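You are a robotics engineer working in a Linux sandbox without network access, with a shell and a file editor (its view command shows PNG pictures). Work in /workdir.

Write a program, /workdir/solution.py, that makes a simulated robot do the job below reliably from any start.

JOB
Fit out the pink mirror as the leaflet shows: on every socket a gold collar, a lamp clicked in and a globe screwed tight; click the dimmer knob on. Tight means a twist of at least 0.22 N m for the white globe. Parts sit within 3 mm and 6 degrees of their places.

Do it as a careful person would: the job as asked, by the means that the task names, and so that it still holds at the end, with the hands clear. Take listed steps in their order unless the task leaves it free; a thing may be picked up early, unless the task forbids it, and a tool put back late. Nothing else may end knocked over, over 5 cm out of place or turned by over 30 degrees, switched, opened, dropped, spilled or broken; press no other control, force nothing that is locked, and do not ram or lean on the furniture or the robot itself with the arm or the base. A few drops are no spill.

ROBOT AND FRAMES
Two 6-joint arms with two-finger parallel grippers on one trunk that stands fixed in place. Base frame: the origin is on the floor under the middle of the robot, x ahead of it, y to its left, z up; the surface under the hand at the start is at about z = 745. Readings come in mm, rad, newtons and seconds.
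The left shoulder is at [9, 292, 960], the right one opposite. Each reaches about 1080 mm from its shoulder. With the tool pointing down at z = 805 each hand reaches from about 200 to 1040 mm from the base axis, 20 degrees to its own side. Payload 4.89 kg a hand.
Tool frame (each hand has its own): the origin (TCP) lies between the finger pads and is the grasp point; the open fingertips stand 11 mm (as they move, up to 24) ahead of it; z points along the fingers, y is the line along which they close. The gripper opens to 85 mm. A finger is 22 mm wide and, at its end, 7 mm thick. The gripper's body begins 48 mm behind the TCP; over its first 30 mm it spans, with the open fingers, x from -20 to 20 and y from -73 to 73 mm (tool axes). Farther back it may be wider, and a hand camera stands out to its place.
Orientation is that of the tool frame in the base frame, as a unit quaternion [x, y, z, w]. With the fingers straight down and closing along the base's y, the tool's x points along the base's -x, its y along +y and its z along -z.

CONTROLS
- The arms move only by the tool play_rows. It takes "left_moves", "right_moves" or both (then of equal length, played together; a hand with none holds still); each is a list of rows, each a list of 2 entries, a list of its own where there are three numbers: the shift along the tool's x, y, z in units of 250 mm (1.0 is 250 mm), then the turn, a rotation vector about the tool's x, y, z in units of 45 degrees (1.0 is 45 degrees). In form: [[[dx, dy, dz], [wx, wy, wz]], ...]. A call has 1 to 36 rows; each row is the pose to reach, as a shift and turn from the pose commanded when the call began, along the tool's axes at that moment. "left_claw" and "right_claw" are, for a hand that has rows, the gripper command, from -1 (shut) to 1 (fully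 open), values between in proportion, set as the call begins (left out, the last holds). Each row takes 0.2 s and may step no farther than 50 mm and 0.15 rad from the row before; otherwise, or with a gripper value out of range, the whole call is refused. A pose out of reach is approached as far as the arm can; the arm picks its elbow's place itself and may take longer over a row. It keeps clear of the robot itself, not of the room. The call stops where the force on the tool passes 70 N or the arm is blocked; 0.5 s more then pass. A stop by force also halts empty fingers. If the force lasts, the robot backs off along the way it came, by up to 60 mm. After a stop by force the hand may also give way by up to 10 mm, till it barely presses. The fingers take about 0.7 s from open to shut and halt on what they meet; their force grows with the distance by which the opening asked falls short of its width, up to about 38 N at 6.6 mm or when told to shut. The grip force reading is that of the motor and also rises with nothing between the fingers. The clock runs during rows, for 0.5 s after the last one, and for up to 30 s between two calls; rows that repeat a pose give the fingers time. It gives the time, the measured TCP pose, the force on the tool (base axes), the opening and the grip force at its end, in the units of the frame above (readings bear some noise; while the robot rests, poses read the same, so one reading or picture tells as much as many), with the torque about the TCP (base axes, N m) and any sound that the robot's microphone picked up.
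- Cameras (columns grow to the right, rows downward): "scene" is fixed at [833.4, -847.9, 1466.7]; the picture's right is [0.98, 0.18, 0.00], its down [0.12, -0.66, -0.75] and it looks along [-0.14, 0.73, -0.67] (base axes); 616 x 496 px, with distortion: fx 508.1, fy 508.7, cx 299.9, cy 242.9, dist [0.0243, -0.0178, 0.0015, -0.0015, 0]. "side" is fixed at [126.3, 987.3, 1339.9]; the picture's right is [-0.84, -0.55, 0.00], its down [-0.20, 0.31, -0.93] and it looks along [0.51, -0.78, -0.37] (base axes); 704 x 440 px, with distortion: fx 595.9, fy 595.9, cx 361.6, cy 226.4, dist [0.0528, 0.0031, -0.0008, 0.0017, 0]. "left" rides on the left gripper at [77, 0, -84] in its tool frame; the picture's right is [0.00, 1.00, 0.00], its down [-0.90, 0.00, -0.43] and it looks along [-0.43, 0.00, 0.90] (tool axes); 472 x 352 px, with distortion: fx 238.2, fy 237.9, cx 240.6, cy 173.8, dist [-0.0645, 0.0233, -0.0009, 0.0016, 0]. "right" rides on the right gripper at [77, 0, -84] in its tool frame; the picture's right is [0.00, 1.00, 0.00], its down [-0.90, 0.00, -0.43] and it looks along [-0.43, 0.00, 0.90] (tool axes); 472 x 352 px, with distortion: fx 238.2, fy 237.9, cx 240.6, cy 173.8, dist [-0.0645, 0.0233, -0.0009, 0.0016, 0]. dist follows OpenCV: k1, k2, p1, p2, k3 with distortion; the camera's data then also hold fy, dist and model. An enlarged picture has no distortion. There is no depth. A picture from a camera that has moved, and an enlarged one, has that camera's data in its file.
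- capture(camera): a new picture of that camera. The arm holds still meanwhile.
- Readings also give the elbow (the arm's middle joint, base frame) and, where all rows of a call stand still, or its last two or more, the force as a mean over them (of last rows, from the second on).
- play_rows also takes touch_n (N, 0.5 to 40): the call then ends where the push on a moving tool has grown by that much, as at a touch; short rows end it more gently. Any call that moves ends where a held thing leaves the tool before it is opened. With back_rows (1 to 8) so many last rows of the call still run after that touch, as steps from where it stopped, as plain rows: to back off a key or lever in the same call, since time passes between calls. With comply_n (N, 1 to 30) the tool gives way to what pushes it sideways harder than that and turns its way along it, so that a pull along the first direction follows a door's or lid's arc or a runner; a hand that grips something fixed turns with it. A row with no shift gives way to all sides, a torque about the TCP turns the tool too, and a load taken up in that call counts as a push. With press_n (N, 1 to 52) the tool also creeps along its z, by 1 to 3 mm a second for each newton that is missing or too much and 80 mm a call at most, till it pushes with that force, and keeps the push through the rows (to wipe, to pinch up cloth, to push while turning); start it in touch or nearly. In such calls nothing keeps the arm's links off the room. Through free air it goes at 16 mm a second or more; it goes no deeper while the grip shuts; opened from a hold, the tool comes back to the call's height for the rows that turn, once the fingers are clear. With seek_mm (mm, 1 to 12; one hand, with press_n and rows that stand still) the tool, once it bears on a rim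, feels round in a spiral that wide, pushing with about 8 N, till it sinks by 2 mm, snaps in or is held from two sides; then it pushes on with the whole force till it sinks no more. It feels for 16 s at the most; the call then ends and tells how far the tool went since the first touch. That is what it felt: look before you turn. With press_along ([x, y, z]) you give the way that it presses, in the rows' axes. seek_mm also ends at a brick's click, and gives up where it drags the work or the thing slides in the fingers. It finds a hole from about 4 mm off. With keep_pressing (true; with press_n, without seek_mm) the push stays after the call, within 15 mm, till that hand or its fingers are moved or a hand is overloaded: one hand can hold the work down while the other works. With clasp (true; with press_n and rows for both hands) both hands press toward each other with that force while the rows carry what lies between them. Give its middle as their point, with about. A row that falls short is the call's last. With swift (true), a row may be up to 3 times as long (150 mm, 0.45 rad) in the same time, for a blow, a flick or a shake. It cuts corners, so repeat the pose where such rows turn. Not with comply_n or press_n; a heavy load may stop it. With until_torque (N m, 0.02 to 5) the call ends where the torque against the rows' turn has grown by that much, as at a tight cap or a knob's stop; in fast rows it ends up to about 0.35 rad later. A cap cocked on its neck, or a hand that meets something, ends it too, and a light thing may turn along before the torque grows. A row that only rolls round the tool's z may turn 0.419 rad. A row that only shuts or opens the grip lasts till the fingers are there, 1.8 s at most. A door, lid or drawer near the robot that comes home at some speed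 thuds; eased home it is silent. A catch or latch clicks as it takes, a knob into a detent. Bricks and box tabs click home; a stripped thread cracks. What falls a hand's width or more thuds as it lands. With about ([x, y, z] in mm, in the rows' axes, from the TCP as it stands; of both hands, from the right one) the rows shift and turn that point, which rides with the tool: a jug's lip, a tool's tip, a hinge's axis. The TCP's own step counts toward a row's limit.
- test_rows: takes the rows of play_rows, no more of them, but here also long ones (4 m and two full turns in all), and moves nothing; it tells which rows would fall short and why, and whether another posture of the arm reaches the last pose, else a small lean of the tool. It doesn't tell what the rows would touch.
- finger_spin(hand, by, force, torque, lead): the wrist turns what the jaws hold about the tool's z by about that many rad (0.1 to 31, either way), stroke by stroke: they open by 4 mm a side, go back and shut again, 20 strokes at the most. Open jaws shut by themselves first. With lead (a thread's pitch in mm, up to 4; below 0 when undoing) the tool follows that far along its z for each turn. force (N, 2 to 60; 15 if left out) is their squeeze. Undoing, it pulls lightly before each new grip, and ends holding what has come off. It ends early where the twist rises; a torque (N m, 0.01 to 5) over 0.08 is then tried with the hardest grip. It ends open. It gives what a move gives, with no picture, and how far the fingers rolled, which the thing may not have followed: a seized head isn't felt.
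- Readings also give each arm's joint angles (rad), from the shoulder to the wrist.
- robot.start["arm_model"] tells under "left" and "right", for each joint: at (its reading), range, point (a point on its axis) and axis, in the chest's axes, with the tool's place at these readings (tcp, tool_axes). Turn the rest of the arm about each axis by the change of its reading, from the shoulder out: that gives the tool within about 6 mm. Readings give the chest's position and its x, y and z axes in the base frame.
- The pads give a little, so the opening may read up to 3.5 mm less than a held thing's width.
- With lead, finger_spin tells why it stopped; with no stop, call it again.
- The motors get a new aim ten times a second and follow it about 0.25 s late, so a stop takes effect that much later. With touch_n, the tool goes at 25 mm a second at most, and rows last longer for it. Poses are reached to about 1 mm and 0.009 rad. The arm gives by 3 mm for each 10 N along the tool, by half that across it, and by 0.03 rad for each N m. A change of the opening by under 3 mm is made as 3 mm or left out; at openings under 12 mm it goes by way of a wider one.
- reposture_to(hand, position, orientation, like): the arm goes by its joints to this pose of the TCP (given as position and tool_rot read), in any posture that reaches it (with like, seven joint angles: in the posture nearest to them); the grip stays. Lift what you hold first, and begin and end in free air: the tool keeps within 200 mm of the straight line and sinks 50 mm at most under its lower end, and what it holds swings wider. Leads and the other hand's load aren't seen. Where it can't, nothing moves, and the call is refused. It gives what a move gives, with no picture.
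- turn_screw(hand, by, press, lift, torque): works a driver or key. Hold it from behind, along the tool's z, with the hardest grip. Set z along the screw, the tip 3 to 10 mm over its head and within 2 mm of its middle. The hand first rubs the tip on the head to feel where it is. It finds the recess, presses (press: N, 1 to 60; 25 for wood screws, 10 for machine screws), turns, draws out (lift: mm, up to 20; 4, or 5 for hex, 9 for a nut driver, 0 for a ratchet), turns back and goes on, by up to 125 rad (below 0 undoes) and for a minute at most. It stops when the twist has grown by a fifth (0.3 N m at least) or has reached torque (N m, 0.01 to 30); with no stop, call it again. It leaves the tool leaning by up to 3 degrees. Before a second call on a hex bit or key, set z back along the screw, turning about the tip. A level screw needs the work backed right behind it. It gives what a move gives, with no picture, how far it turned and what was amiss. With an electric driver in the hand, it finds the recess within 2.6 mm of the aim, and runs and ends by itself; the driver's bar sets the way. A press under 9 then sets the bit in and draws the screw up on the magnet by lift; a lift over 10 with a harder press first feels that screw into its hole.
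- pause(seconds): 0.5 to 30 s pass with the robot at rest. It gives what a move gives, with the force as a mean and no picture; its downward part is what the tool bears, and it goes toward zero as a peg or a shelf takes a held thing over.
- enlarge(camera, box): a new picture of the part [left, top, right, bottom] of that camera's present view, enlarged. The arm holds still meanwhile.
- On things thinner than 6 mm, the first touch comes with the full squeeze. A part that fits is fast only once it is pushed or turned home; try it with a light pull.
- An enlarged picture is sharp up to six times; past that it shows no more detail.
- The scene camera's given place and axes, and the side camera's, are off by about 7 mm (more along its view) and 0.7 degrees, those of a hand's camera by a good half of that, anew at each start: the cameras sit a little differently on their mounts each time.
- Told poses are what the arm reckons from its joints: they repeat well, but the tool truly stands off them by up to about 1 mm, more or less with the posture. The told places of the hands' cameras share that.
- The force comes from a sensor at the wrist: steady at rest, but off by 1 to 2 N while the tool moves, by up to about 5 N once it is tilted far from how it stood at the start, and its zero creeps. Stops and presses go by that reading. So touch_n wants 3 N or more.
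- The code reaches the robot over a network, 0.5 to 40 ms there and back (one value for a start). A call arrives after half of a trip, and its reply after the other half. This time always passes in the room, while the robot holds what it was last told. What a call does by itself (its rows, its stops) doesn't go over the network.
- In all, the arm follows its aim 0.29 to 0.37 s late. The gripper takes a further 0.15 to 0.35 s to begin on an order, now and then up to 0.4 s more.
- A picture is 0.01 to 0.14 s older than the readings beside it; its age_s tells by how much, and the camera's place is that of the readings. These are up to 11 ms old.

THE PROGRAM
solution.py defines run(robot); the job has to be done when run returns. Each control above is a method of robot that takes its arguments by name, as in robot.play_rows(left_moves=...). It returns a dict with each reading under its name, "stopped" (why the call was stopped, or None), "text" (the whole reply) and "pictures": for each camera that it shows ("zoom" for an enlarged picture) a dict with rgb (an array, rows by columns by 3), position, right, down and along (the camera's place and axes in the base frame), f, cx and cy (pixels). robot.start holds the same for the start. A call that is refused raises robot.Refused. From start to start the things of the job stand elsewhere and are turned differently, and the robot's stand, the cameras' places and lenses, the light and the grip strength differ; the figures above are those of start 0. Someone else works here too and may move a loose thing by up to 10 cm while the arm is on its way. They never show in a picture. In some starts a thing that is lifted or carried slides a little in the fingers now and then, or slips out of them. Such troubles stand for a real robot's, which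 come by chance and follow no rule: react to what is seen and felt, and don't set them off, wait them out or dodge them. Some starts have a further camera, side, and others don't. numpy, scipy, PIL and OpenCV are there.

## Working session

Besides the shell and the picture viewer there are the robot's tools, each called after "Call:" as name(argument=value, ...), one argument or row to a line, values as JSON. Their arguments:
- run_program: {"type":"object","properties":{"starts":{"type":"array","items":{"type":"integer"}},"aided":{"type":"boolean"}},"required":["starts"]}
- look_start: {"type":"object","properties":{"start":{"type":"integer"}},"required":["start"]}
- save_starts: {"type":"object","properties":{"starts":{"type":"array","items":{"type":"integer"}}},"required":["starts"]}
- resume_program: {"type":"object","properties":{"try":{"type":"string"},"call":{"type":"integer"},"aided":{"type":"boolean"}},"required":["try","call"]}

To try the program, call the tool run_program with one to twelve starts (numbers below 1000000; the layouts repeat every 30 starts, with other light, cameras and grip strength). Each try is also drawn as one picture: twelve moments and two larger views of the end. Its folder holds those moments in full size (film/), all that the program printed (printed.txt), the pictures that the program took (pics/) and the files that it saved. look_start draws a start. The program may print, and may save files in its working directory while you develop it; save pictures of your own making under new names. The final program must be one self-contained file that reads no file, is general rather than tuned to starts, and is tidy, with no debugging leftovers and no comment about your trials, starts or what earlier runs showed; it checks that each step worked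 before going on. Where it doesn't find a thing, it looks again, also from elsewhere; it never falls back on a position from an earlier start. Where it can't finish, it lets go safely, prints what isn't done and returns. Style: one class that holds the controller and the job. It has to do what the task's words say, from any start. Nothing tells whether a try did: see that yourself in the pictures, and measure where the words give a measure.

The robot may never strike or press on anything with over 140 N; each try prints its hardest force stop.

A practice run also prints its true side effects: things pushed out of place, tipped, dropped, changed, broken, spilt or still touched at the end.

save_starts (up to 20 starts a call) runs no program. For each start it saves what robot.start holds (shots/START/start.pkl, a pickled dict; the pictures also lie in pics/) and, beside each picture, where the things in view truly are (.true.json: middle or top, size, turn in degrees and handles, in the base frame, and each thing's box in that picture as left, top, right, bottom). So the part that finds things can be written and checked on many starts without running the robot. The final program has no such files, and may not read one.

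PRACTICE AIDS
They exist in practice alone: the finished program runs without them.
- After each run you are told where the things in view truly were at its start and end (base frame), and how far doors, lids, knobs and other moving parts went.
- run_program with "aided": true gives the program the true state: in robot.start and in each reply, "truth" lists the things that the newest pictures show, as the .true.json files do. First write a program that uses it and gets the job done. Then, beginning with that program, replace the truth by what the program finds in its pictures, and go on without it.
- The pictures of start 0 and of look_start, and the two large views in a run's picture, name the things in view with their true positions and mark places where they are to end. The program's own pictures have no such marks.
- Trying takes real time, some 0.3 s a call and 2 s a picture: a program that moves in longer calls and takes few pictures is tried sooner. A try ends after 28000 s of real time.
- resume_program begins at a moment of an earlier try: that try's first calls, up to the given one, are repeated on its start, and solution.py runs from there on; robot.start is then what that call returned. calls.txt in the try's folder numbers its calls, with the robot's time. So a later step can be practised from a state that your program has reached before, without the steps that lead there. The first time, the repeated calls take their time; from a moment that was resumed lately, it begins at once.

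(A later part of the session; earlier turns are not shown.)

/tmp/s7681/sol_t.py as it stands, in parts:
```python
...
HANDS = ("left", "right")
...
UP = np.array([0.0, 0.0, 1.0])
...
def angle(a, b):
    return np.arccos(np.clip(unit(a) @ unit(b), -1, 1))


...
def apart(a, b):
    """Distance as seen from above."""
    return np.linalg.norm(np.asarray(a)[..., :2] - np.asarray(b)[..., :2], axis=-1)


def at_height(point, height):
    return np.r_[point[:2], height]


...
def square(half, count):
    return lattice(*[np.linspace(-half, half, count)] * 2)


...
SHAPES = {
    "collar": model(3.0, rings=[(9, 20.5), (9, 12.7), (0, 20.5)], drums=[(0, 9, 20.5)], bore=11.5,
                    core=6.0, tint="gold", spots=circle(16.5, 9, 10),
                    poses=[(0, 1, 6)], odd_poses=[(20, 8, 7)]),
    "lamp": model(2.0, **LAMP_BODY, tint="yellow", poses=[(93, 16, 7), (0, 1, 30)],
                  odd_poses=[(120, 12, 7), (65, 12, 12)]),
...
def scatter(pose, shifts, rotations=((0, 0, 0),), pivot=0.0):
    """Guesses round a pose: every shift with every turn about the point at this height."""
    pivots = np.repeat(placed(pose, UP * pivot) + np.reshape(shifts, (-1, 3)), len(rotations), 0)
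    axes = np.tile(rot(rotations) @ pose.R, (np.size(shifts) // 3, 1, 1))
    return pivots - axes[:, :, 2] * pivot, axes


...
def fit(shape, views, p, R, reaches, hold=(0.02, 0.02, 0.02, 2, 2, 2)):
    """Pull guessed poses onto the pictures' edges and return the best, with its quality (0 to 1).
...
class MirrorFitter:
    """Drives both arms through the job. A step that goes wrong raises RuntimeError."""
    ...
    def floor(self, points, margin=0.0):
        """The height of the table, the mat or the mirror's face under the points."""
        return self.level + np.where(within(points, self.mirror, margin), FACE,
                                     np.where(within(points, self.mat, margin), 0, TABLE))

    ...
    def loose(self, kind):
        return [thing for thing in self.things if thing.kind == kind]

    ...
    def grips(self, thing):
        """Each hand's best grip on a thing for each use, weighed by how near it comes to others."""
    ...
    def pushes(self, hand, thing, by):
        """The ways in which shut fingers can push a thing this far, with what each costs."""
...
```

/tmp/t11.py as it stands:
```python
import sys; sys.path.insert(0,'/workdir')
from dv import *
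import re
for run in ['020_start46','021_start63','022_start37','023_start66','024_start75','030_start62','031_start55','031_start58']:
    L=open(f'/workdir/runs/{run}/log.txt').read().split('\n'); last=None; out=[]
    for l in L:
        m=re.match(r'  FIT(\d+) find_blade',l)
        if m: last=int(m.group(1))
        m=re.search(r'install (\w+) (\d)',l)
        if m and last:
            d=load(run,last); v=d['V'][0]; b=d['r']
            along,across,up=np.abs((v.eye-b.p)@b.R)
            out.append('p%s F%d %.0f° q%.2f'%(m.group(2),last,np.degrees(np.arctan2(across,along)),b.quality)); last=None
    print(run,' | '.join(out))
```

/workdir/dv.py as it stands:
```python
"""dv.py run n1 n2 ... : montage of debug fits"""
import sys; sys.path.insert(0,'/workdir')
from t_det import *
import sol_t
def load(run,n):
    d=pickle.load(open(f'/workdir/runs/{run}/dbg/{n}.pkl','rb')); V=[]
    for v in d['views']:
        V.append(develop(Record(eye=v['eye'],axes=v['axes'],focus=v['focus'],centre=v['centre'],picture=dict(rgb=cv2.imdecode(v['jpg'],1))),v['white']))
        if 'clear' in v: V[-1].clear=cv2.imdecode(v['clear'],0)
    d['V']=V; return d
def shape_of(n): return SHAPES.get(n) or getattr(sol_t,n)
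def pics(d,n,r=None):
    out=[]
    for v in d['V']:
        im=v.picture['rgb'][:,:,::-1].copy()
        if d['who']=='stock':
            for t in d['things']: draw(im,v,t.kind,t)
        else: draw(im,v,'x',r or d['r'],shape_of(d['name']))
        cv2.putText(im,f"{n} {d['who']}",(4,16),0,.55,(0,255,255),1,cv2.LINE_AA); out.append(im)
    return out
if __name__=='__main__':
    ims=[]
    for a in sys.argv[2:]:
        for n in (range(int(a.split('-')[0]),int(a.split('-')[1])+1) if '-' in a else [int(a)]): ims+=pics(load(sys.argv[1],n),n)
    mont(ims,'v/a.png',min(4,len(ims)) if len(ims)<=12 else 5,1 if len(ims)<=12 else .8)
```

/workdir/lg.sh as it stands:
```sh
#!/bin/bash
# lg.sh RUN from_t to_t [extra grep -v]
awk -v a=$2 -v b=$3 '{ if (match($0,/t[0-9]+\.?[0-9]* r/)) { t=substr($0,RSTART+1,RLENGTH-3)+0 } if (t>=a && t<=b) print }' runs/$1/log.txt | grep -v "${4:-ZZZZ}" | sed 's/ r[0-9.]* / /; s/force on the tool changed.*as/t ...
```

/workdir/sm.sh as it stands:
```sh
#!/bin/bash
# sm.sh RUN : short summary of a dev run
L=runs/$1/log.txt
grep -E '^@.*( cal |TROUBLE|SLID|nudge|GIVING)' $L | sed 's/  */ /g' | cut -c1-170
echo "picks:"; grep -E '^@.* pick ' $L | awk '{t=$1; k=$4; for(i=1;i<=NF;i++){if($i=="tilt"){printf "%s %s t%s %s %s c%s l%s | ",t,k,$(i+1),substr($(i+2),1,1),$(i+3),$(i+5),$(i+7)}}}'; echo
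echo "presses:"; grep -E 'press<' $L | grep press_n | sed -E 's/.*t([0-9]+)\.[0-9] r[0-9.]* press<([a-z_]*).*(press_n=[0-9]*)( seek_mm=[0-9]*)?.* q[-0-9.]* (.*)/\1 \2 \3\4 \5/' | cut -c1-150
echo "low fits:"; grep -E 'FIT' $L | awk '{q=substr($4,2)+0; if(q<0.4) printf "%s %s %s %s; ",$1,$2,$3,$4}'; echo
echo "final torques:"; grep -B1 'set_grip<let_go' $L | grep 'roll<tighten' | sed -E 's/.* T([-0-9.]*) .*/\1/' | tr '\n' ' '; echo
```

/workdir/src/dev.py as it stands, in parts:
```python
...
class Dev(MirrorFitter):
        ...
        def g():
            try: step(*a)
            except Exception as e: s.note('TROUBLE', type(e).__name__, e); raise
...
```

```bash
cd /workdir; ./sm.sh 032_start56; ./sm.sh 032_start103; sed -i "s/for run in \[.*\]:/for run in sys.argv[1:]:/" /tmp/t11.py; python3 /tmp/t11.py 032_start56 032_start103
```

```text
@t28 r23 cal left [-0.1 -2.6 1.9] [-0.4 0.2 0.1] 753.3000000000001 [704. 10.1 753.3] 0.02884963788797718
@t55 r45 cal right [ 1.9 -2.3 -8. ] [ 0.1 -0.1 -0.1] 752.7 [704.4 8.8 752.7] -0.2361675413334192
picks:
@t98 collar t0 l fit c-0.3 l0 | @t120 collar t0 l fit c-0.3 l0 | @t144 collar t0 l fit c-0.3 l0 | @t165 collar t0 l fit c-0.3 l0 | @t188 collar t0 l fit c-0.3 l0 | @t211 collar t17 l shift c0.7 l0 | @t241 collar t0 r fit c-0.3 l0 | @t265 lamp t0 r fit c-0.3 l0 | @t313 lamp t93 l pass c-0.1 l0 | @t366 lamp t0 l fit c-0.3 l0 | @t412 lamp t93 r shift c5.3 l0 | @t435 lamp t93 r pass c0.1 l0 | @t580 lamp t93 l shift c5.3 l0 | @t603 lamp t120 l pass c2.1 l12 | @t660 lamp t93 r pass c0.2 l0 | @t716 globe t0 l fit c-0.3 l0 | @t809 globe t78 r pass c0.8 l12 | @t906 globe t78 r pass c1.0 l12 | @t1003 globe t79 r pass c1.1 l12 | @t1104 globe t77 r pass c1.6 l12 | @t1197 globe t78 r pass c2.8 l12 | @t1287 knob t0 l fit c-0.3 l0 | 
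presses:
297 click_in press_n=25  ['heard: snap']
350 click_in press_n=25  ['heard: snap']
395 click_in press_n=25  ['heard: snap']
479 click_in press_n=25  
487 click_in press_n=32 seek_mm=3 row 12 (left hand): it sank and bears again, or is held from two ['the left tool went since the first touch: [-4.2, 
514 click_in press_n=25  
526 click_in press_n=32 seek_mm=3  ['the left tool went since the first touch: [-6.8, 3.1, 0.7]']
555 click_in press_n=25  
570 click_in press_n=32 seek_mm=3 row 12 (left hand): it sank and bears again, or is held from two ['the left tool went since the first touch: [-0.6, 
648 click_in press_n=25  ['heard: snap']
701 click_in press_n=25  ['heard: snap']
1303 click_in press_n=25  ['heard: snap']
low fits:
FIT121 pick globe q0.38; 
final torques:
0.48 0.5 0.5 0.52 0.52 0.52 
@t27 r21 cal left [ 2.3 1.7 -1.3] [0.5 0.3 0.1] 753.1 [605.6 59.5 753.1] 0.22921019757999522
@t52 r42 cal right [ 0.6 4.6 -8.2] [ 0.1 -0. -0. ] 753.5 [607. 60.1 753.5] -0.5197993155970362
@t105 r88 TROUBLE RuntimeError the right hand did not get the collar
@t481 r446 SLID
@t593 r545 nudge left lamp [540. 455.6 751.5]
@t602 r550 nudged True [-12.5 21.7 0. ]
@t1179 r1077 nudge right globe [ 632.7 -123.1 776. ]
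@t1187 r1084 nudged True [ 21.7 -12.5 0. ]
@t1191 r1087 nudge right globe [ 633.5 -123.3 775.7]
@t1198 r1094 nudged True [ 21.7 -12.5 0. ]
@t1202 r1097 nudge right globe [ 634.1 -123.3 775.7]
@t1210 r1104 nudged True [ 21.7 -12.5 0. ]
@t1213 r1108 nudge right globe [ 634.8 -123.1 776.4]
@t1221 r1114 nudged True [ 21.7 -12.5 0. ]
@t1224 r1118 nudge right globe [ 636.1 -123.6 775.8]
@t1232 r1124 nudged True [ 21.7 -12.5 0. ]
@t1236 r1128 nudge right globe [ 636.4 -123.9 776. ]
@t1243 r1135 nudged True [ 21.7 -12.5 0. ]
picks:
@t98 collar t9 r fit c2.2 l9 | @t112 collar t0 l fit c-0.3 l0 | @t141 collar t0 l fit c-0.3 l0 | @t164 collar t0 l fit c-0.3 l0 | @t184 collar t0 l fit c-0.1 l0 | @t209 collar t19 l fit c3.0 l19 | @t232 collar t0 l fit c-0.3 l0 | @t255 lamp t93 r shift c2.7 l0 | @t285 lamp t93 r pass c0.1 l0 | @t340 lamp t93 l pass c-0.2 l0 | @t392 lamp t93 l pass c0.0 l0 | @t449 lamp t114 l pass c3.3 l0 | @t515 lamp t93 l shift c2.7 l0 | @t538 lamp t93 l pass c0.1 l0 | @t607 lamp t93 l shift c3.8 l0 | @t631 lamp t93 l pass c-0.2 l0 | @t691 globe t78 r pass c0.8 l12 | @t787 globe t80 r pass c1.0 l12 | @t888 globe t96 r pass c-0.1 l0 | @t986 globe t78 r pass c0.8 l12 | @t1083 globe t77 r pass c1.0 l12 | @t1247 globe t79 r shift c23.1 l36 | @t1273 globe t76 r pass c1.0 l12 | @t1363 knob t0 l fit c-0.3 l0 | 
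presses:
330 click_in press_n=25  ['heard: snap']
377 click_in press_n=25  ['heard: snap']
430 click_in press_n=25  ['heard: snap']
500 click_in press_n=25  ['heard: snap']
578 click_in press_n=25  ['heard: snap']
673 click_in press_n=25  ['heard: snap']
1381 click_in press_n=25  ['heard: snap']
low fits:
FIT14 pick collar q0.37; FIT89 has_slid lamp q0.37; 
final torques:
0.36 0.37 0.38 0.42 0.38 0.43 
032_start56 p0 F50 0° q0.55 | p1 F57 11° q0.57 | p2 F63 15° q0.61 | p3 F74 1° q0.58 | p4 F97 17° q0.49 | p5 F104 13° q0.50
032_start103 p0 F53 0° q0.49 | p1 F60 11° q0.58 | p2 F67 2° q0.50 | p3 F74 18° q0.59 | p4 F87 11° q0.53 | p5 F99 17° q0.62
```

```bash
cd /workdir && W=260 ./lg.sh 032_start56 434 575 'travel<\|park<'
```

```text
 STOCK68 l[512 97 751] 93 q0.52
@t435 pick lamp [512.3 96.7 750.7] tilt 93 right pass cost 0.1 lean 0 open 28 place 3
 FIT69 pick lamp q0.66 d[ 0.4 -0.4 0. ] tilt0.4
 #307 t443.2 feel<pick r n10 touch_n=5 p[526.1 85.2 769.8] F[-0.5 0.4 0.8] T0.0 w28.4/0 q-1.80 
 #308 t444.5 set_grip<close_on r n1 claw=-1.0 p[526.1 85.2 769.8] F[-0.4 0.5 0.6] T0.0 w14.8/38 q-1.80 
 #309 t445.3 pick<pick r n1 p[526.1 84.9 814.5] F[-0.6 0.8 -0.4] T-0.01 w14.8/38 q-1.80 
@t445 held right [ 0.5 -0. 18.2] axis [-57.2 0.1 2.9] blade 3
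 #311 t452.5 hand_over l n18 claw=-0.29 p[527.2 66.5 951.9] F[1.9 -1.9 -2.0] T-0.17 w29.3/0 q0.13 
 FIT70 gauge lamp q0.57 d[-0.4 -1. -1.3] tilt0.3
 #314 t456.1 settle<hand_over l n4 touch_n=8 p[526.0 27.4 913.2] F[2.3 -1.5 -0.8] T-0.2 w29.3/0 q0.24 
 #315 t457.1 settle<hand_over l n2 p[527.9 27.8 914.4] F[2.0 -1.7 -1.7] T-0.17 w29.3/0 q0.25 
 #316 t458.3 set_grip<close_on l n1 claw=-1.0 p[528.2 27.0 914.4] F[1.9 -1.7 -1.6] T-0.21 w13.2/38 q0.25 
 #317 t459.5 set_grip<hand_over r n1 claw=-0.18 p[528.3 -13.0 900.5] F[1.2 -1.2 0.8] T0.14 w35.1/0 q-1.28 
 #318 t461.3 hand_over r n3 claw=1.0 p[527.7 -34.9 921.0] F[1.0 -1.0 0.8] T0.13 w84.8/0 q-1.34 
 FIT71 gauge lamp q0.52 d[ 0.3 0.5 -0.9] tilt1.5
 FIT72 find_blade BLADED_LAMP q0.55 d[-0. 0.1 0. ] tilt0.9
 #321 t465.2 gauge_for_fitting<gauge_for_fitting l n15 p[528.4 27.3 914.1] F[1.4 -1.5 -2.4] T-0.12 w13.2/38 q-1.53 
 FIT73 gauge lamp q0.52 d[-3. -2.8 -0.9] tilt2.4
 FIT74 find_blade BLADED_LAMP q0.58 d[-0.1 0.1 -0. ] tilt0.9
@t465 held left [-1.8 -1.1 41.5] axis [ -0.4 1.3 -57.3] blade -13
@t465 install left 3 ck 465.2
 FIT75 hover SOCKET q0.55 d[0.7 0.3 0. ] tilt0.0
 FIT76 has_slid lamp q0.52 d[-0.1 -0.4 -0. ] tilt0.3
@t472 held left [-2.2 -1.1 41.5] axis [ -0.5 1.1 -57.3] blade -13
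 #328 t473.7 settle<line_up l n5 p[703.4 -102.6 855.7] F[-0.5 -0.3 0.2] T0.01 w13.2/38 q-1.29 
 #329 t474.7 settle<line_up l n2 p[705.2 -102.4 854.6] F[-0.3 -0.4 0.5] T0.01 w13.2/38 q-1.29 
@t475 middle [ 704.4 -104.9 802.7] off [0.4 0.2 0. ]
 short 10.4
 #330 t476.4 feel<lower l n7 touch_n=5 p[705.0 -102.3 849.7] F[-1.1 0.3 0.8] T0.03 w13.2/38 q-1.29 row 6 (left) touch w 
 short 5.5
 #331 t479.4 press<click_in l n12 press_n=25 p[704.7 -105.8 844.8] F[-6.6 -4.8 25.4] T0.03 w13.2/37 q-1.29 
 #332 t480.2 press<click_in l n1 p[704.6 -105.7 844.8] F[-1.6 -6.1 13.2] T0.03 w13.2/37 q-1.29 
 #333 t487.1 press<click_in l n12 press_n=32 seek_mm=3 p[700.2 -104.7 844.3] F[-0.2 0.7 1.9] T0.0 w13.2/38 q-1.27 row 12 (left hand): it sank and bears again or is held from two ['the left tool went since the first touch: [-4.2 1.1 -0.2]']
 #334 t487.9 press<click_in l n1 p[700.2 -104.7 844.3] F[0.4 1.2 0.6] T0.0 w13.2/38 q-1.27 
 short 0.1
 #335 t490.1 feel<click_in l n8 touch_n=5 p[700.2 -104.5 851.7] F[0.2 0.4 0.3] T0.0 w13.2/38 q-1.27 
 #336 t491.1 install<install l n1 p[700.2 -104.6 896.4] F[0.1 -0.2 -0.1] T0.0 w13.2/38 q-1.28 
 #338 t498.7 show<install r n20 claw=1.0 p[529.0 -39.0 926.6] F[1.3 -1.2 1.6] T0.15 w84.8/0 q-1.35 
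 FIT77 gauge lamp q0.57 d[-3. 6.3 1.4] tilt10.9
 FIT78 find_blade BLADED_LAMP q0.53 d[0.1 0.1 0.1] tilt1.6
 #341 t501.8 gauge_for_fitting<gauge_for_fitting l n11 p[528.0 30.6 915.0] F[2.1 -2.5 -2.1] T-0.19 w13.2/38 q-1.43 
 FIT79 gauge lamp q0.56 d[-1.3 -1.2 -0.7] tilt0.9
 FIT80 find_blade BLADED_LAMP q0.48 d[0.2 0.1 0.1] tilt1.0
@t502 held left [ 1.6 -0.8 36.7] axis [-12.2 0.7 -56. ] blade -5
 FIT81 hover SOCKET q0.57 d[0. 0.5 0. ] tilt0.0
 FIT82 has_slid lamp q0.60 d[ 0.3 -0.5 0. ] tilt0.4
@t508 held left [ 1.2 -0.4 36.7] axis [-12.1 0.4 -56. ] blade -5
 #348 t510.1 settle<line_up l n5 p[704.5 -98.1 849.6] F[0.5 -0.2 -0.5] T0.01 w13.2/38 q-1.19 
@t510 middle [ 704. -104.6 802.7] off [0. 0.2 0. ]
 short 10.8
 #349 t511.7 feel<lower l n7 touch_n=5 p[704.7 -98.1 846.2] F[0.5 -0.6 0.1] T0.02 w13.2/38 q-1.19 row 5 (left) touch w 
 short 7.4
 #350 t514.7 press<click_in l n12 press_n=25 p[704.8 -100.0 844.7] F[-5.1 -3.5 25.4] T0.04 w13.2/38 q-1.20 
 #351 t515.5 press<click_in l n1 p[704.8 -100.0 844.8] F[-2.2 -5.0 12.7] T0.03 w13.2/38 q-1.20 
 #352 t526.5 press<click_in l n12 press_n=32 seek_mm=3 p[698.1 -96.6 845.4] F[-2.7 0.0 4.1] T0.01 w13.2/38 q-1.21 ['the left tool went since the first touch: [-6.8 3.1 0.7]']
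 #353 t527.3 press<click_in l n1 p[699.0 -96.3 845.6] F[0.3 -0.3 1.1] T0.01 w13.2/37 q-1.21 
 short 6.7
 #354 t528.3 install<install l n1 p[697.5 -96.9 889.6] F[0.5 -0.6 -0.3] T0.01 w13.2/38 q-1.19 
 #356 t537.1 show<install r n20 claw=1.0 p[527.3 -39.1 925.9] F[0.9 -2.1 1.5] T0.11 w84.8/0 q-1.35 
 FIT83 gauge lamp q0.49 d[-1.8 1.4 0.7] tilt4.6
 FIT84 find_blade BLADED_LAMP q0.49 d[0.1 0.2 0.2] tilt2.1
 #359 t541.7 gauge_for_fitting<gauge_for_fitting l n18 p[530.2 26.5 911.4] F[1.9 -2.6 -1.9] T-0.17 w13.2/38 q-1.45 
 FIT85 gauge lamp q0.49 d[-1.8 -2.1 -1.4] tilt1.0
 FIT86 find_blade BLADED_LAMP q0.45 d[ 0.4 0. -0.1] tilt1.6
@t542 held left [ 1.6 -0.8 36.9] axis [-16.8 1. -54.8] blade 175
 FIT87 hover SOCKET q0.55 d[-1.4 0.2 0. ] tilt0.0
 FIT88 has_slid lamp q0.47 d[-0.1 -1. 0. ] tilt0.2
@t548 held left [ 0.7 -0.8 36.9] axis [-17. 0.9 -54.7] blade 175
 #366 t550.4 settle<line_up l n6 p[703.9 -94.7 848.7] F[0.2 -1.4 0.0] T0.03 w13.2/37 q-1.22 
@t550 middle [ 702.6 -104.6 802.7] off [-0.7 0.1 0. ]
 short 10.5
 #367 t552.0 feel<lower l n7 touch_n=5 p[704.0 -94.6 844.8] F[0.3 -0.8 0.5] T0.0 w13.2/38 q-1.22 row 5 (left) touch w 
 short 6.6
 #368 t555.0 press<click_in l n12 press_n=25 p[704.4 -95.2 844.5] F[-4.8 1.6 25.1] T-0.03 w13.2/38 q-1.22 
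 #369 t555.9 press<click_in l n1 p[704.4 -95.2 844.5] F[-1.3 -2.1 14.1] T0.0 w13.2/38 q-1.22 
 #370 t570.0 press<click_in l n12 press_n=32 seek_mm=3 p[703.8 -98.1 836.7] F[1.1 0.6 1.5] T-0.02 w13.2/38 q-1.24 row 12 (left hand): it sank and bears again or is held from two ['the left tool went since the first touch: [-0.6 -2.9 -7.9]' 'heard: snap']
 #371 t570.8 press<click_in l n1 p[703.8 -98.1 836.7] F[1.6 -0.3 -0.4] T-0.01 w13.2/38 q-1.24 
 #372 t572.0 set_grip<let_go l n1 claw=-0.25 p[703.8 -98.1 836.7] F[1.0 -0.5 -0.8] T-0.02 w32.1/0 q-1.24 
 #373 t573.1 let_go<click_in l n2 p[704.9 -85.5 879.6] F[1.3 -1.5 0.0] T-0.05 w32.1/0 q-1.26 
@t573 DONE
@t573 fit_one lamp vacant [4 5] known 2 ck 573.1
```

```bash
cd /workdir && W=220 ./lg.sh 032_start103 1170 1200 'look_down\|park<'; W=220 ./lg.sh 032_start103 1243 1260 'look_down\|park<';  W=220 ./lg.sh 032_start103 92 112 'look_down\|park<'
```

```text
 #751 t1170.8 let_go<screw_tight l n2 p[529.1 174.4 880.8] F[-0.8 -0.2 0.2] T-0.04 w55.6/0 q0.67 
 FIT136 is_on globe q0.92 d[-0.1 0.4 -0. ] tilt0.0
@t1171 DONE
@t1171 fit_one globe vacant [5] known 1 ck 1170.8
 STOCK137 g[ 633 -123 776] 77 q0.62
@t1179 nudge right globe [ 632.7 -123.1 776. ]
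 #758 t1181.6 travel<nudge r n3 claw=-1.0 p[593.7 -100.8 848.7] F[0.6 0.1 0.6] T-0.01 w0.0/28 q-0.72 
 #759 t1184.0 feel<nudge r n9 touch_n=5 p[593.2 -100.0 808.2] F[0.2 0.3 0.5] T-0.01 w0.0/28 q-0.72 
 #760 t1186.5 nudge<nudge r n8 touch_n=15 p[616.1 -113.0 812.4] F[-0.9 0.1 1.8] T-0.02 w0.0/28 q-0.75 row 8 (right) touch 
 #761 t1187.3 nudge<nudge r n1 p[614.8 -112.3 856.6] F[0.8 0.4 -0.4] T-0.03 w0.0/28 q-0.75 
@t1187 nudged True [ 21.7 -12.5 0. ]
@t1187 fit_one globe vacant [5] known 1 ck 1187.3
 STOCK138 g[ 634 -123 776] 79 q0.54
@t1191 nudge right globe [ 633.5 -123.3 775.7]
 #766 t1193.0 travel<nudge r n3 claw=-1.0 p[594.4 -100.3 848.0] F[0.4 0.4 0.1] T0.01 w0.0/29 q-0.72 
 #767 t1195.2 feel<nudge r n8 touch_n=5 p[594.0 -100.7 809.1] F[0.0 0.2 0.5] T-0.01 w0.0/29 q-0.72 
 #768 t1197.7 nudge<nudge r n8 touch_n=15 p[616.6 -112.9 812.5] F[-0.3 0.4 1.2] T-0.03 w0.0/29 q-0.75 row 8 (right) touch 
 #769 t1198.5 nudge<nudge r n1 p[614.7 -112.0 856.9] F[0.5 -0.4 -0.7] T-0.03 w0.0/30 q-0.75 
@t1198 nudged True [ 21.7 -12.5 0. ]
@t1198 fit_one globe vacant [5] known 1 ck 1198.5
 #801 t1243.1 nudge<nudge r n1 p[618.5 -112.7 856.9] F[0.0 -0.1 0.0] T-0.01 w0.0/31 q-0.75 
@t1243 nudged True [ 21.7 -12.5 0. ]
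@t1243 fit_one globe vacant [5] known 1 ck 1243.1
 STOCK143 g[ 638 -124 775] 79 q0.63
@t1247 pick globe [ 637.7 -124. 775.5] tilt 79 right shift cost 23.1 lean 36 open 50 place None
 #806 t1250.8 travel<pick r n16 claw=0.18 p[646.3 -130.3 836.6] F[-2.5 2.3 2.0] T0.05 w50.0/0 q0.62 
 FIT144 pick globe q0.74 d[ 0.7 -0.9 0. ] tilt0.7
 #808 t1253.5 feel<pick r n10 touch_n=5 p[646.1 -130.1 789.4] F[-3.4 2.1 0.9] T-0.03 w50.0/0 q0.62 
 #809 t1255.3 set_grip<close_on r n1 claw=-1.0 p[646.1 -130.2 789.7] F[-3.3 2.1 1.2] T-0.02 w44.0/38 q0.62 
 #810 t1256.1 pick<pick r n1 p[646.2 -130.2 834.8] F[-3.1 2.3 0.1] T-0.01 w44.0/37 q0.62 
@t1256 held right [ 15.8 -17.2 36.2] axis [-30.8 32.2 -36. ] blade 171
 #811 t1259.3 travel<set_down r n13 p[645.6 -143.0 835.4] F[0.7 -0.7 0.0] T-0.05 w44.0/38 q0.02 
 STOCK13 c[658 333 761] 0 q0.47; c[655 275 762] 9 q0.46; h[576 262 763] 0 q0.41; h[577 333 763] 0 q0.40
@t98 pick collar [655.2 275.4 762.3] tilt 9 right fit cost 2.2 lean 9 open 54 place 0
 #79 t100.8 travel<pick r n6 claw=0.27 p[645.1 273.4 828.5] F[1.0 0.1 -0.2] T0.02 w54.0/0 q-0.05 
 FIT14 pick collar q0.37 d[-0.5 0.8 -0. ] tilt0.1
 #81 t103.5 feel<pick r n10 touch_n=5 p[651.7 275.8 782.1] F[0.4 0.2 -0.1] T0.0 w54.0/0 q-0.05 
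 #82 t105.3 set_grip<close_on r n1 claw=-1.0 p[651.4 276.8 787.5] F[-0.5 0.3 8.6] T0.02 w0.0/28 q-0.05 
@t105 TROUBLE RuntimeError the right hand did not get the collar
 #83 t106.9 set_grip<let_go r n1 claw=-0.25 p[651.3 276.8 787.7] F[0.4 -0.4 0.0] T0.01 w32.1/0 q-0.05 
 #84 t107.9 let_go<free_hands r n2 p[645.2 275.4 826.4] F[0.6 -0.1 -0.2] T0.01 w32.1/0 q-0.05 
@t108 fit_one collar vacant [0 1 2 3 4 5] known 6 ck 107.9
@t112 pick collar [757.2 166.2 759.8] tilt 0 left fit cost -0.3 lean 0 open 54 place 0
```

```bash
cd /workdir && python3 dv.py 032_start103 13 14 137 144; for r in 022_start37 023_start66 024_start75 030_start62 031_start55 031_start58 032_start56 032_start103; do echo -n "$r: "; grep -E "^  short|press<click_in.*press_n=25" runs/$r/log.txt | awk '/short/{s=$2} /press/{printf "%s%s ", s, ($0 ~ /snap/)?"":"*"}'; echo; done
```

```text
022_start37: 7.8 8.2 0.6 10.1 7.8 1.1 11.2 
023_start66: 9.8 10.4 5.9 8.9 1.1 9.9* 12.1 
024_start75: 1.7 3.3 2.4 6.7 6.2 7.0 9.3 
030_start62: 3.0 1.3 3.3 8.2 2.3 9.3* 11.3 
031_start55: 1.4 7.3 1.2 1.2 8.2 1.4 0.2 
031_start58: 8.0 0.6 7.0* 1.1 0.9 1.5 0.5 
032_start56: 9.1 8.4 1.2 5.5* 7.4* 6.6* 8.7 7.0 9.6 
032_start103: 5.9 1.8 7.2 1.5 1.5 6.5 -0.2 
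```

View /workdir/v/a.png

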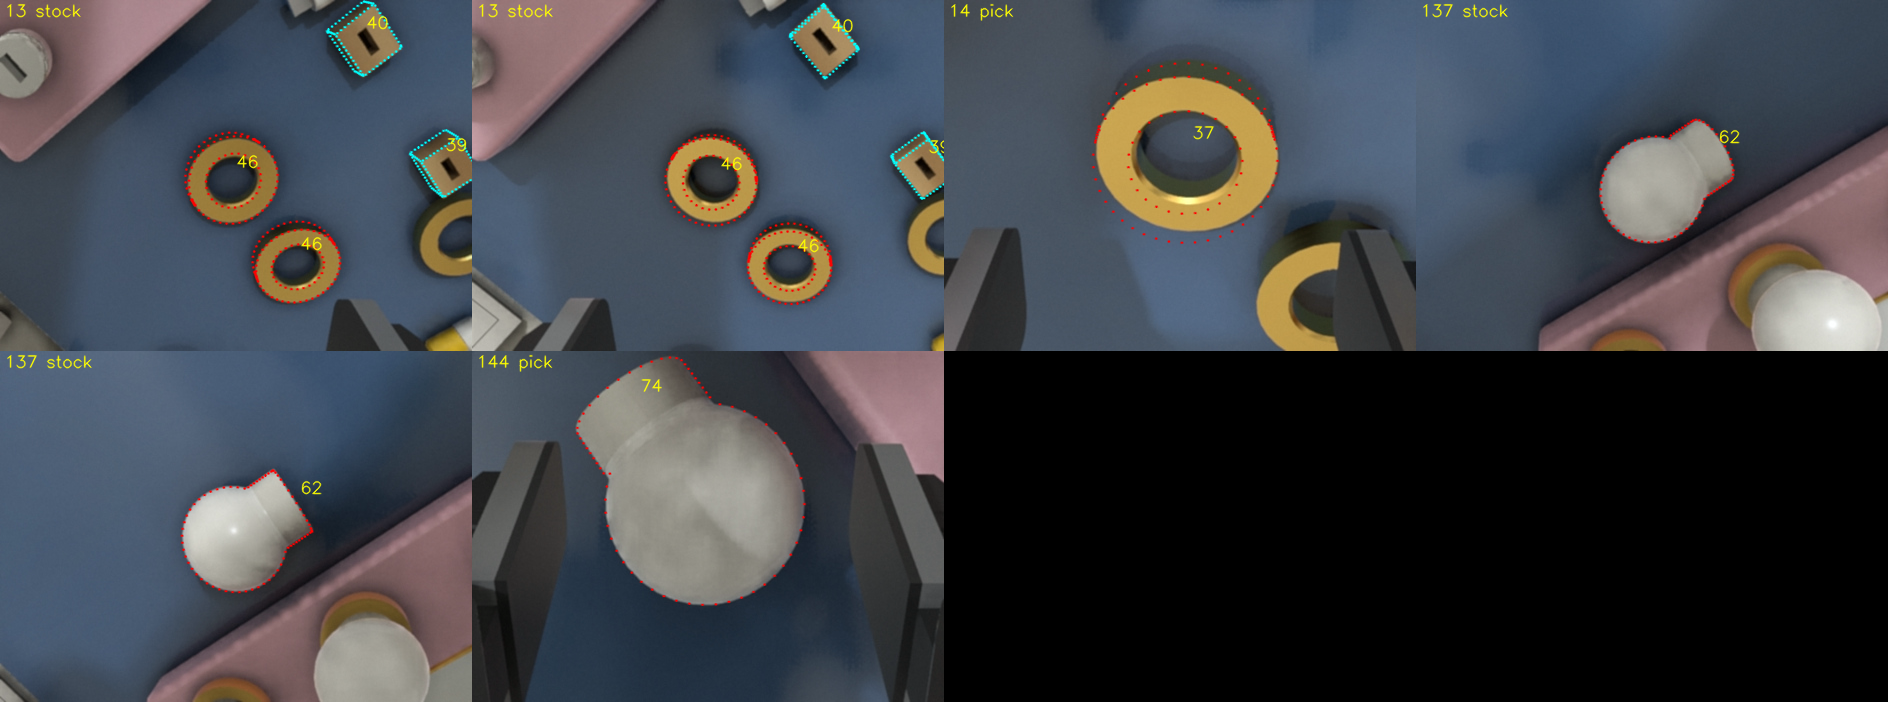

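```bash
cd /workdir && cat /tmp/t9.py | head -30; cat > /tmp/t13.py <<'E'
import sys; sys.path.insert(0,'/workdir')
from dv import *
import re,glob
np.set_printoptions(precision=2)
for run in ['022_start37','023_start66','024_start75','030_start62','031_start55','031_start58','032_start56','032_start103']:
    for m in re.finditer(r'  STOCK(\d+) ',open(f'/workdir/runs/{run}/log.txt').read()):
        d=pickle.load(open(f'/workdir/runs/{run}/dbg/{m.group(1)}.pkl','rb'))
        if len(d['views'])<2 or not any(t.kind in('collar','knob') for t in d['things']): continue
        d=load(run,int(m.group(1)))
        j=MirrorFitter.__new__(MirrorFitter); j.level,j.mat,j.mirror=d['level'],d['mat'],d['mirror']
        for t in d['things']:
            if t.kind not in('collar','knob'): continue
            sh=SHAPES[t.kind]; fl=j.floor(t.core)
            r=fit(sh,d['V'],*scatter(Record(p=at_height(t.core,fl),R=np.eye(3)),square(2,3)),(5,3,1.5,.8),(0.02,0.02,300,2e4,2e4,2))
            tl=np.degrees(angle(t.R[:,2],UP))
            if tl>0.1 or abs(t.p[2]-fl)>1.2 or r.quality<t.quality-0.1: print(run,m.group(1),t.kind,t.core.round(),'tilt %.0f dz %.1f q %.2f flat q %.2f'%(tl,t.p[2]-fl,t.quality,r.quality))
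E
python3 /tmp/t13.py
cat > /tmp/t14.py <<'E'
import sys; sys.path.insert(0,'/workdir')
from t_det import *
import glob
for f in sorted(glob.glob('/workdir/runs/032_start103/ck/*.pkl'),key=lambda f:float(os.path.basename(f)[:-4])):
    j=MirrorFitter.__new__(MirrorFitter); vars(j).update(pickle.load(open(f,'rb')))
    if any(j.held.values()): continue
    t=min(j.loose('globe'),key=lambda t:apart(t.core,[630,-123]),default=None)
    if t is None or float(os.path.basename(f)[:-4])<600 and float(os.path.basename(f)[:-4])>100: continue
    print(os.path.basename(f),t.core,t.R[:,2],[(g.hand[0],g.use,round(g.cost)) for g in j.grips(t)])
    if '1187' in f:
        for h in HANDS:
            for p in j.pushes(h,t,25.): print('   ',h,p.way,p.p,round(p.cost,1))
E
python3 /tmp/t14.py
```

```text
import sys; sys.path.insert(0,'/workdir')
from dv import *
import re
run='024_start75'; j=MirrorFitter(Record(start=pickle.load(open('shots/0/start.pkl','rb'))))
txt=open(f'runs/{run}/log.txt').read()
for n in re.findall(r'STOCK(\d+)',txt)[::4]:
    d=load(run,int(n)); j.level,j.mat,j.mirror,j.fitted=d['level'],d['mat'],d['mirror'],d['fitted']; j.things=[]
    new=j.take_stock(d['V'],d['centre'],d['half'])
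    print(n,len(new),len(d['things']),[round(float(min([np.linalg.norm(t.core-o.core) for o in new]+[99])),1) for t in d['things']])
for n in re.findall(r'FIT(\d+)',txt)[::6]:
    d=load(run,int(n)); sh=shape_of(d['name']) if d['who'] in('hover','is_on','find_blade') else UNTINTED[d['name']]
    r=fit(sh,d['V'],d['p'],d['R'],d['reaches'],*d['hold']); print('%s %.2f %.2f %.2f;'%(d['who'],r.quality,d['r'].quality,np.linalg.norm(r.p-d['r'].p)),end=' ')
022_start37 38 collar [678. 304. 756.] tilt 15 dz 6.0 q 0.72 flat q 0.33
023_start66 13 collar [830. 111. 761.] tilt 0 dz 1.3 q 0.68 flat q 0.59
023_start66 18 collar [830. 181. 761.] tilt 0 dz 1.8 q 0.49 flat q 0.37
023_start66 18 collar [830. 109. 762.] tilt 0 dz 2.2 q 0.43 flat q 0.40
023_start66 23 collar [900. 195. 756.] tilt 16 dz 5.4 q 0.54 flat q 0.28
023_start66 23 collar [831. 181. 761.] tilt 0 dz 1.4 q 0.45 flat q 0.44
023_start66 28 collar [899. 195. 756.] tilt 15 dz 6.0 q 0.58 flat q 0.24
023_start66 38 collar [900. 195. 756.] tilt 15 dz 5.7 q 0.57 flat q 0.32
024_start75 38 collar [741. 443. 758.] tilt 25 dz 7.8 q 0.73 flat q 0.40
024_start75 132 knob [ 455. -217.  757.] tilt 27 dz 5.4 q 0.51 flat q 0.34
031_start55 18 knob [665. 147. 752.] tilt 0 dz -9.5 q 0.47 flat q 0.21
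031_start55 23 collar [796. 284. 757.] tilt 19 dz 6.0 q 0.64 flat q 0.33
031_start55 33 collar [795. 285. 757.] tilt 18 dz 6.2 q 0.63 flat q 0.33
031_start58 38 collar [878. 450. 756.] tilt 17 dz 5.9 q 0.60 flat q 0.29
032_start56 18 collar [829. 283. 760.] tilt 0 dz 1.4 q 0.58 flat q 0.52
032_start56 28 collar [755. 355. 760.] tilt 0 dz 1.1 q 0.71 flat q 0.61
032_start56 28 collar [767. 294. 760.] tilt 0 dz 1.3 q 0.61 flat q 0.49
032_start56 38 collar [896. 386. 756.] tilt 17 dz 6.2 q 0.67 flat q 0.32
032_start103 13 collar [655. 275. 762.] tilt 9 dz 2.9 q 0.46 flat q 0.40
032_start103 20 collar [716. 447. 757.] tilt 19 dz 6.5 q 0.69 flat q 0.33
032_start103 35 collar [717. 447. 757.] tilt 19 dz 6.4 q 0.74 flat q 0.32
88.5.pkl [ 631.1 -123.4  776.5] [ 1.  -0.   0.1] [('l', 'shift', 12), ('l', 'pass', 58), ('r', 'shift', 12), ('r', 'pass', 57)]
601.7.pkl [ 631.1 -123.4  776.5] [ 1.  -0.   0.1] [('l', 'shift', 12), ('l', 'pass', 58), ('r', 'shift', 12), ('r', 'pass', 57)]
624.5.pkl [ 631.1 -123.4  776.5] [ 1.  -0.   0.1] [('l', 'shift', 12), ('l', 'pass', 58), ('r', 'shift', 12), ('r', 'pass', 57)]
677.5.pkl [ 631.1 -123.4  776.5] [ 1.  -0.   0.1] [('l', 'shift', 12), ('l', 'pass', 58), ('r', 'shift', 12), ('r', 'pass', 57)]
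782.1.pkl [ 631.1 -123.4  776.5] [ 1.  -0.   0.1] [('l', 'shift', 12), ('l', 'pass', 58), ('r', 'shift', 12), ('r', 'pass', 57)]
877.3.pkl [ 631.1 -123.4  776.5] [ 1.  -0.   0.1] [('l', 'shift', 21), ('l', 'pass', 58), ('r', 'shift', 21), ('r', 'pass', 57)]
977.6.pkl [ 631.1 -123.4  776.5] [ 1.  -0.   0.1] [('l', 'shift', 47), ('l', 'pass', 64), ('r', 'shift', 23), ('r', 'pass', 64)]
1073.1.pkl [ 631.1 -123.4  776.5] [ 1.  -0.   0.1] [('l', 'shift', 47), ('l', 'pass', 74), ('r', 'shift', 23), ('r', 'pass', 74)]
1170.8.pkl [ 631.1 -123.4  776.5] [ 1.  -0.   0.1] [('l', 'shift', 47), ('l', 'pass', 74), ('r', 'shift', 47), ('r', 'pass', 74)]
1187.3.pkl [ 654.4 -135.6  776. ] [ 1.  -0.   0.2] [('l', 'shift', 5), ('l', 'pass', 12), ('r', 'shift', 5), ('r', 'pass', 12)]
    left [1. 0. 0.] [ 609.7 -135.6  786.6] -7.5
    left [1.  0.3 0. ] [ 610.4 -147.4  785.5] -5.0
    left [0.9 0.5 0. ] [ 615.2 -158.3  784.1] -3.4
    left [0.7 0.7 0. ] [ 624.2 -165.8  786. ] -1.8
    left [-0.7  0.7  0. ] [ 678.4 -159.7  786. ] -1.8
    left [-0.9  0.5  0. ] [ 683.8 -152.6  786.6] -3.4
    left [-1.   0.3  0. ] [ 687.2 -144.4  786.6] -5.0
    left [-1.  0.  0.] [ 688.3 -135.6  786.6] -7.5
    left [-1.  -0.3  0. ] [ 687.1 -126.9  785.8] -7.5
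    left [-0.9 -0.5  0. ] [ 683.8 -118.7  785.1] -7.6
    left [-0.7 -0.7  0. ] [ 678.4 -111.6  818.3] -4.3
    left [ 0.3 -1.   0. ] [ 645.6 -102.8  803.6] -7.9
    left [ 0.5 -0.9  0. ] [ 635.7 -103.4  818.3] -4.3
    left [ 0.9 -0.5  0. ] [ 614.9 -112.9  786.6] -7.6
    left [ 1.  -0.3  0. ] [ 610.7 -123.9  786.6] -7.5
    right [1. 0. 0.] [ 609.7 -135.6  778.6] -7.5
    right [1.  0.3 0. ] [ 610.4 -147.4  778.6] -5.0
    right [0.9 0.5 0. ] [ 615.2 -158.3  784.1] -3.4
    right [0.7 0.7 0. ] [ 624.2 -165.8  786. ] -1.8
    right [-0.7  0.7  0. ] [ 678.4 -159.7  786. ] -1.8
    right [-0.9  0.5  0. ] [ 683.8 -152.6  778.6] -3.4
    right [-1.   0.3  0. ] [ 687.2 -144.4  778.6] -5.0
    right [-1.  0.  0.] [ 688.3 -135.6  778.6] -7.5
    right [-1.  -0.3  0. ] [ 687.1 -126.9  785.1] -7.5
    right [-0.9 -0.5  0. ] [ 683.8 -118.7  785.1] -7.6
    right [-0.7 -0.7  0. ] [ 678.4 -111.6  818.3] -4.3
    right [ 0.3 -1.   0. ] [ 645.6 -102.8  803.6] -7.9
    right [ 0.5 -0.9  0. ] [ 635.7 -103.4  818.3] -4.3
    right [ 0.9 -0.5  0. ] [ 614.9 -112.9  783.8] -7.6
    right [ 1.  -0.3  0. ] [ 610.7 -123.9  786.3] -7.5
1198.5.pkl [ 655.2 -135.8  775.7] [1.  0.  0.2] [('l', 'shift', 5), ('l', 'pass', 8), ('r', 'shift', 5), ('r', 'pass', 8)]
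1209.8.pkl [ 655.7 -135.8  775.7] [ 1.  -0.   0.2] [('l', 'shift', 5), ('l', 'pass', 11), ('r', 'shift', 5), ('r', 'pass', 11)]
1221.0.pkl [ 656.4 -135.6  776.4] [ 1.  -0.   0.2] [('l', 'shift', 5), ('l', 'pass', 11), ('r', 'shift', 5), ('r', 'pass', 10)]
1232.0.pkl [ 657.8 -136.1  775.8] [ 1.  -0.   0.2] [('l', 'shift', 5), ('l', 'pass', 10), ('r', 'shift', 4), ('r', 'pass', 10)]
1243.1.pkl [ 658.1 -136.4  776. ] [ 1.  -0.   0.2] [('l', 'shift', 5), ('l', 'pass', 6), ('r', 'shift', 5), ('r', 'pass', 6)]
1269.3.pkl [ 573.1 -161.1  776.6] [0.3 0.9 0.1] [('l', 'shift', 1), ('l', 'pass', 1), ('r', 'pass', 1), ('r', 'shift', 1)]
```

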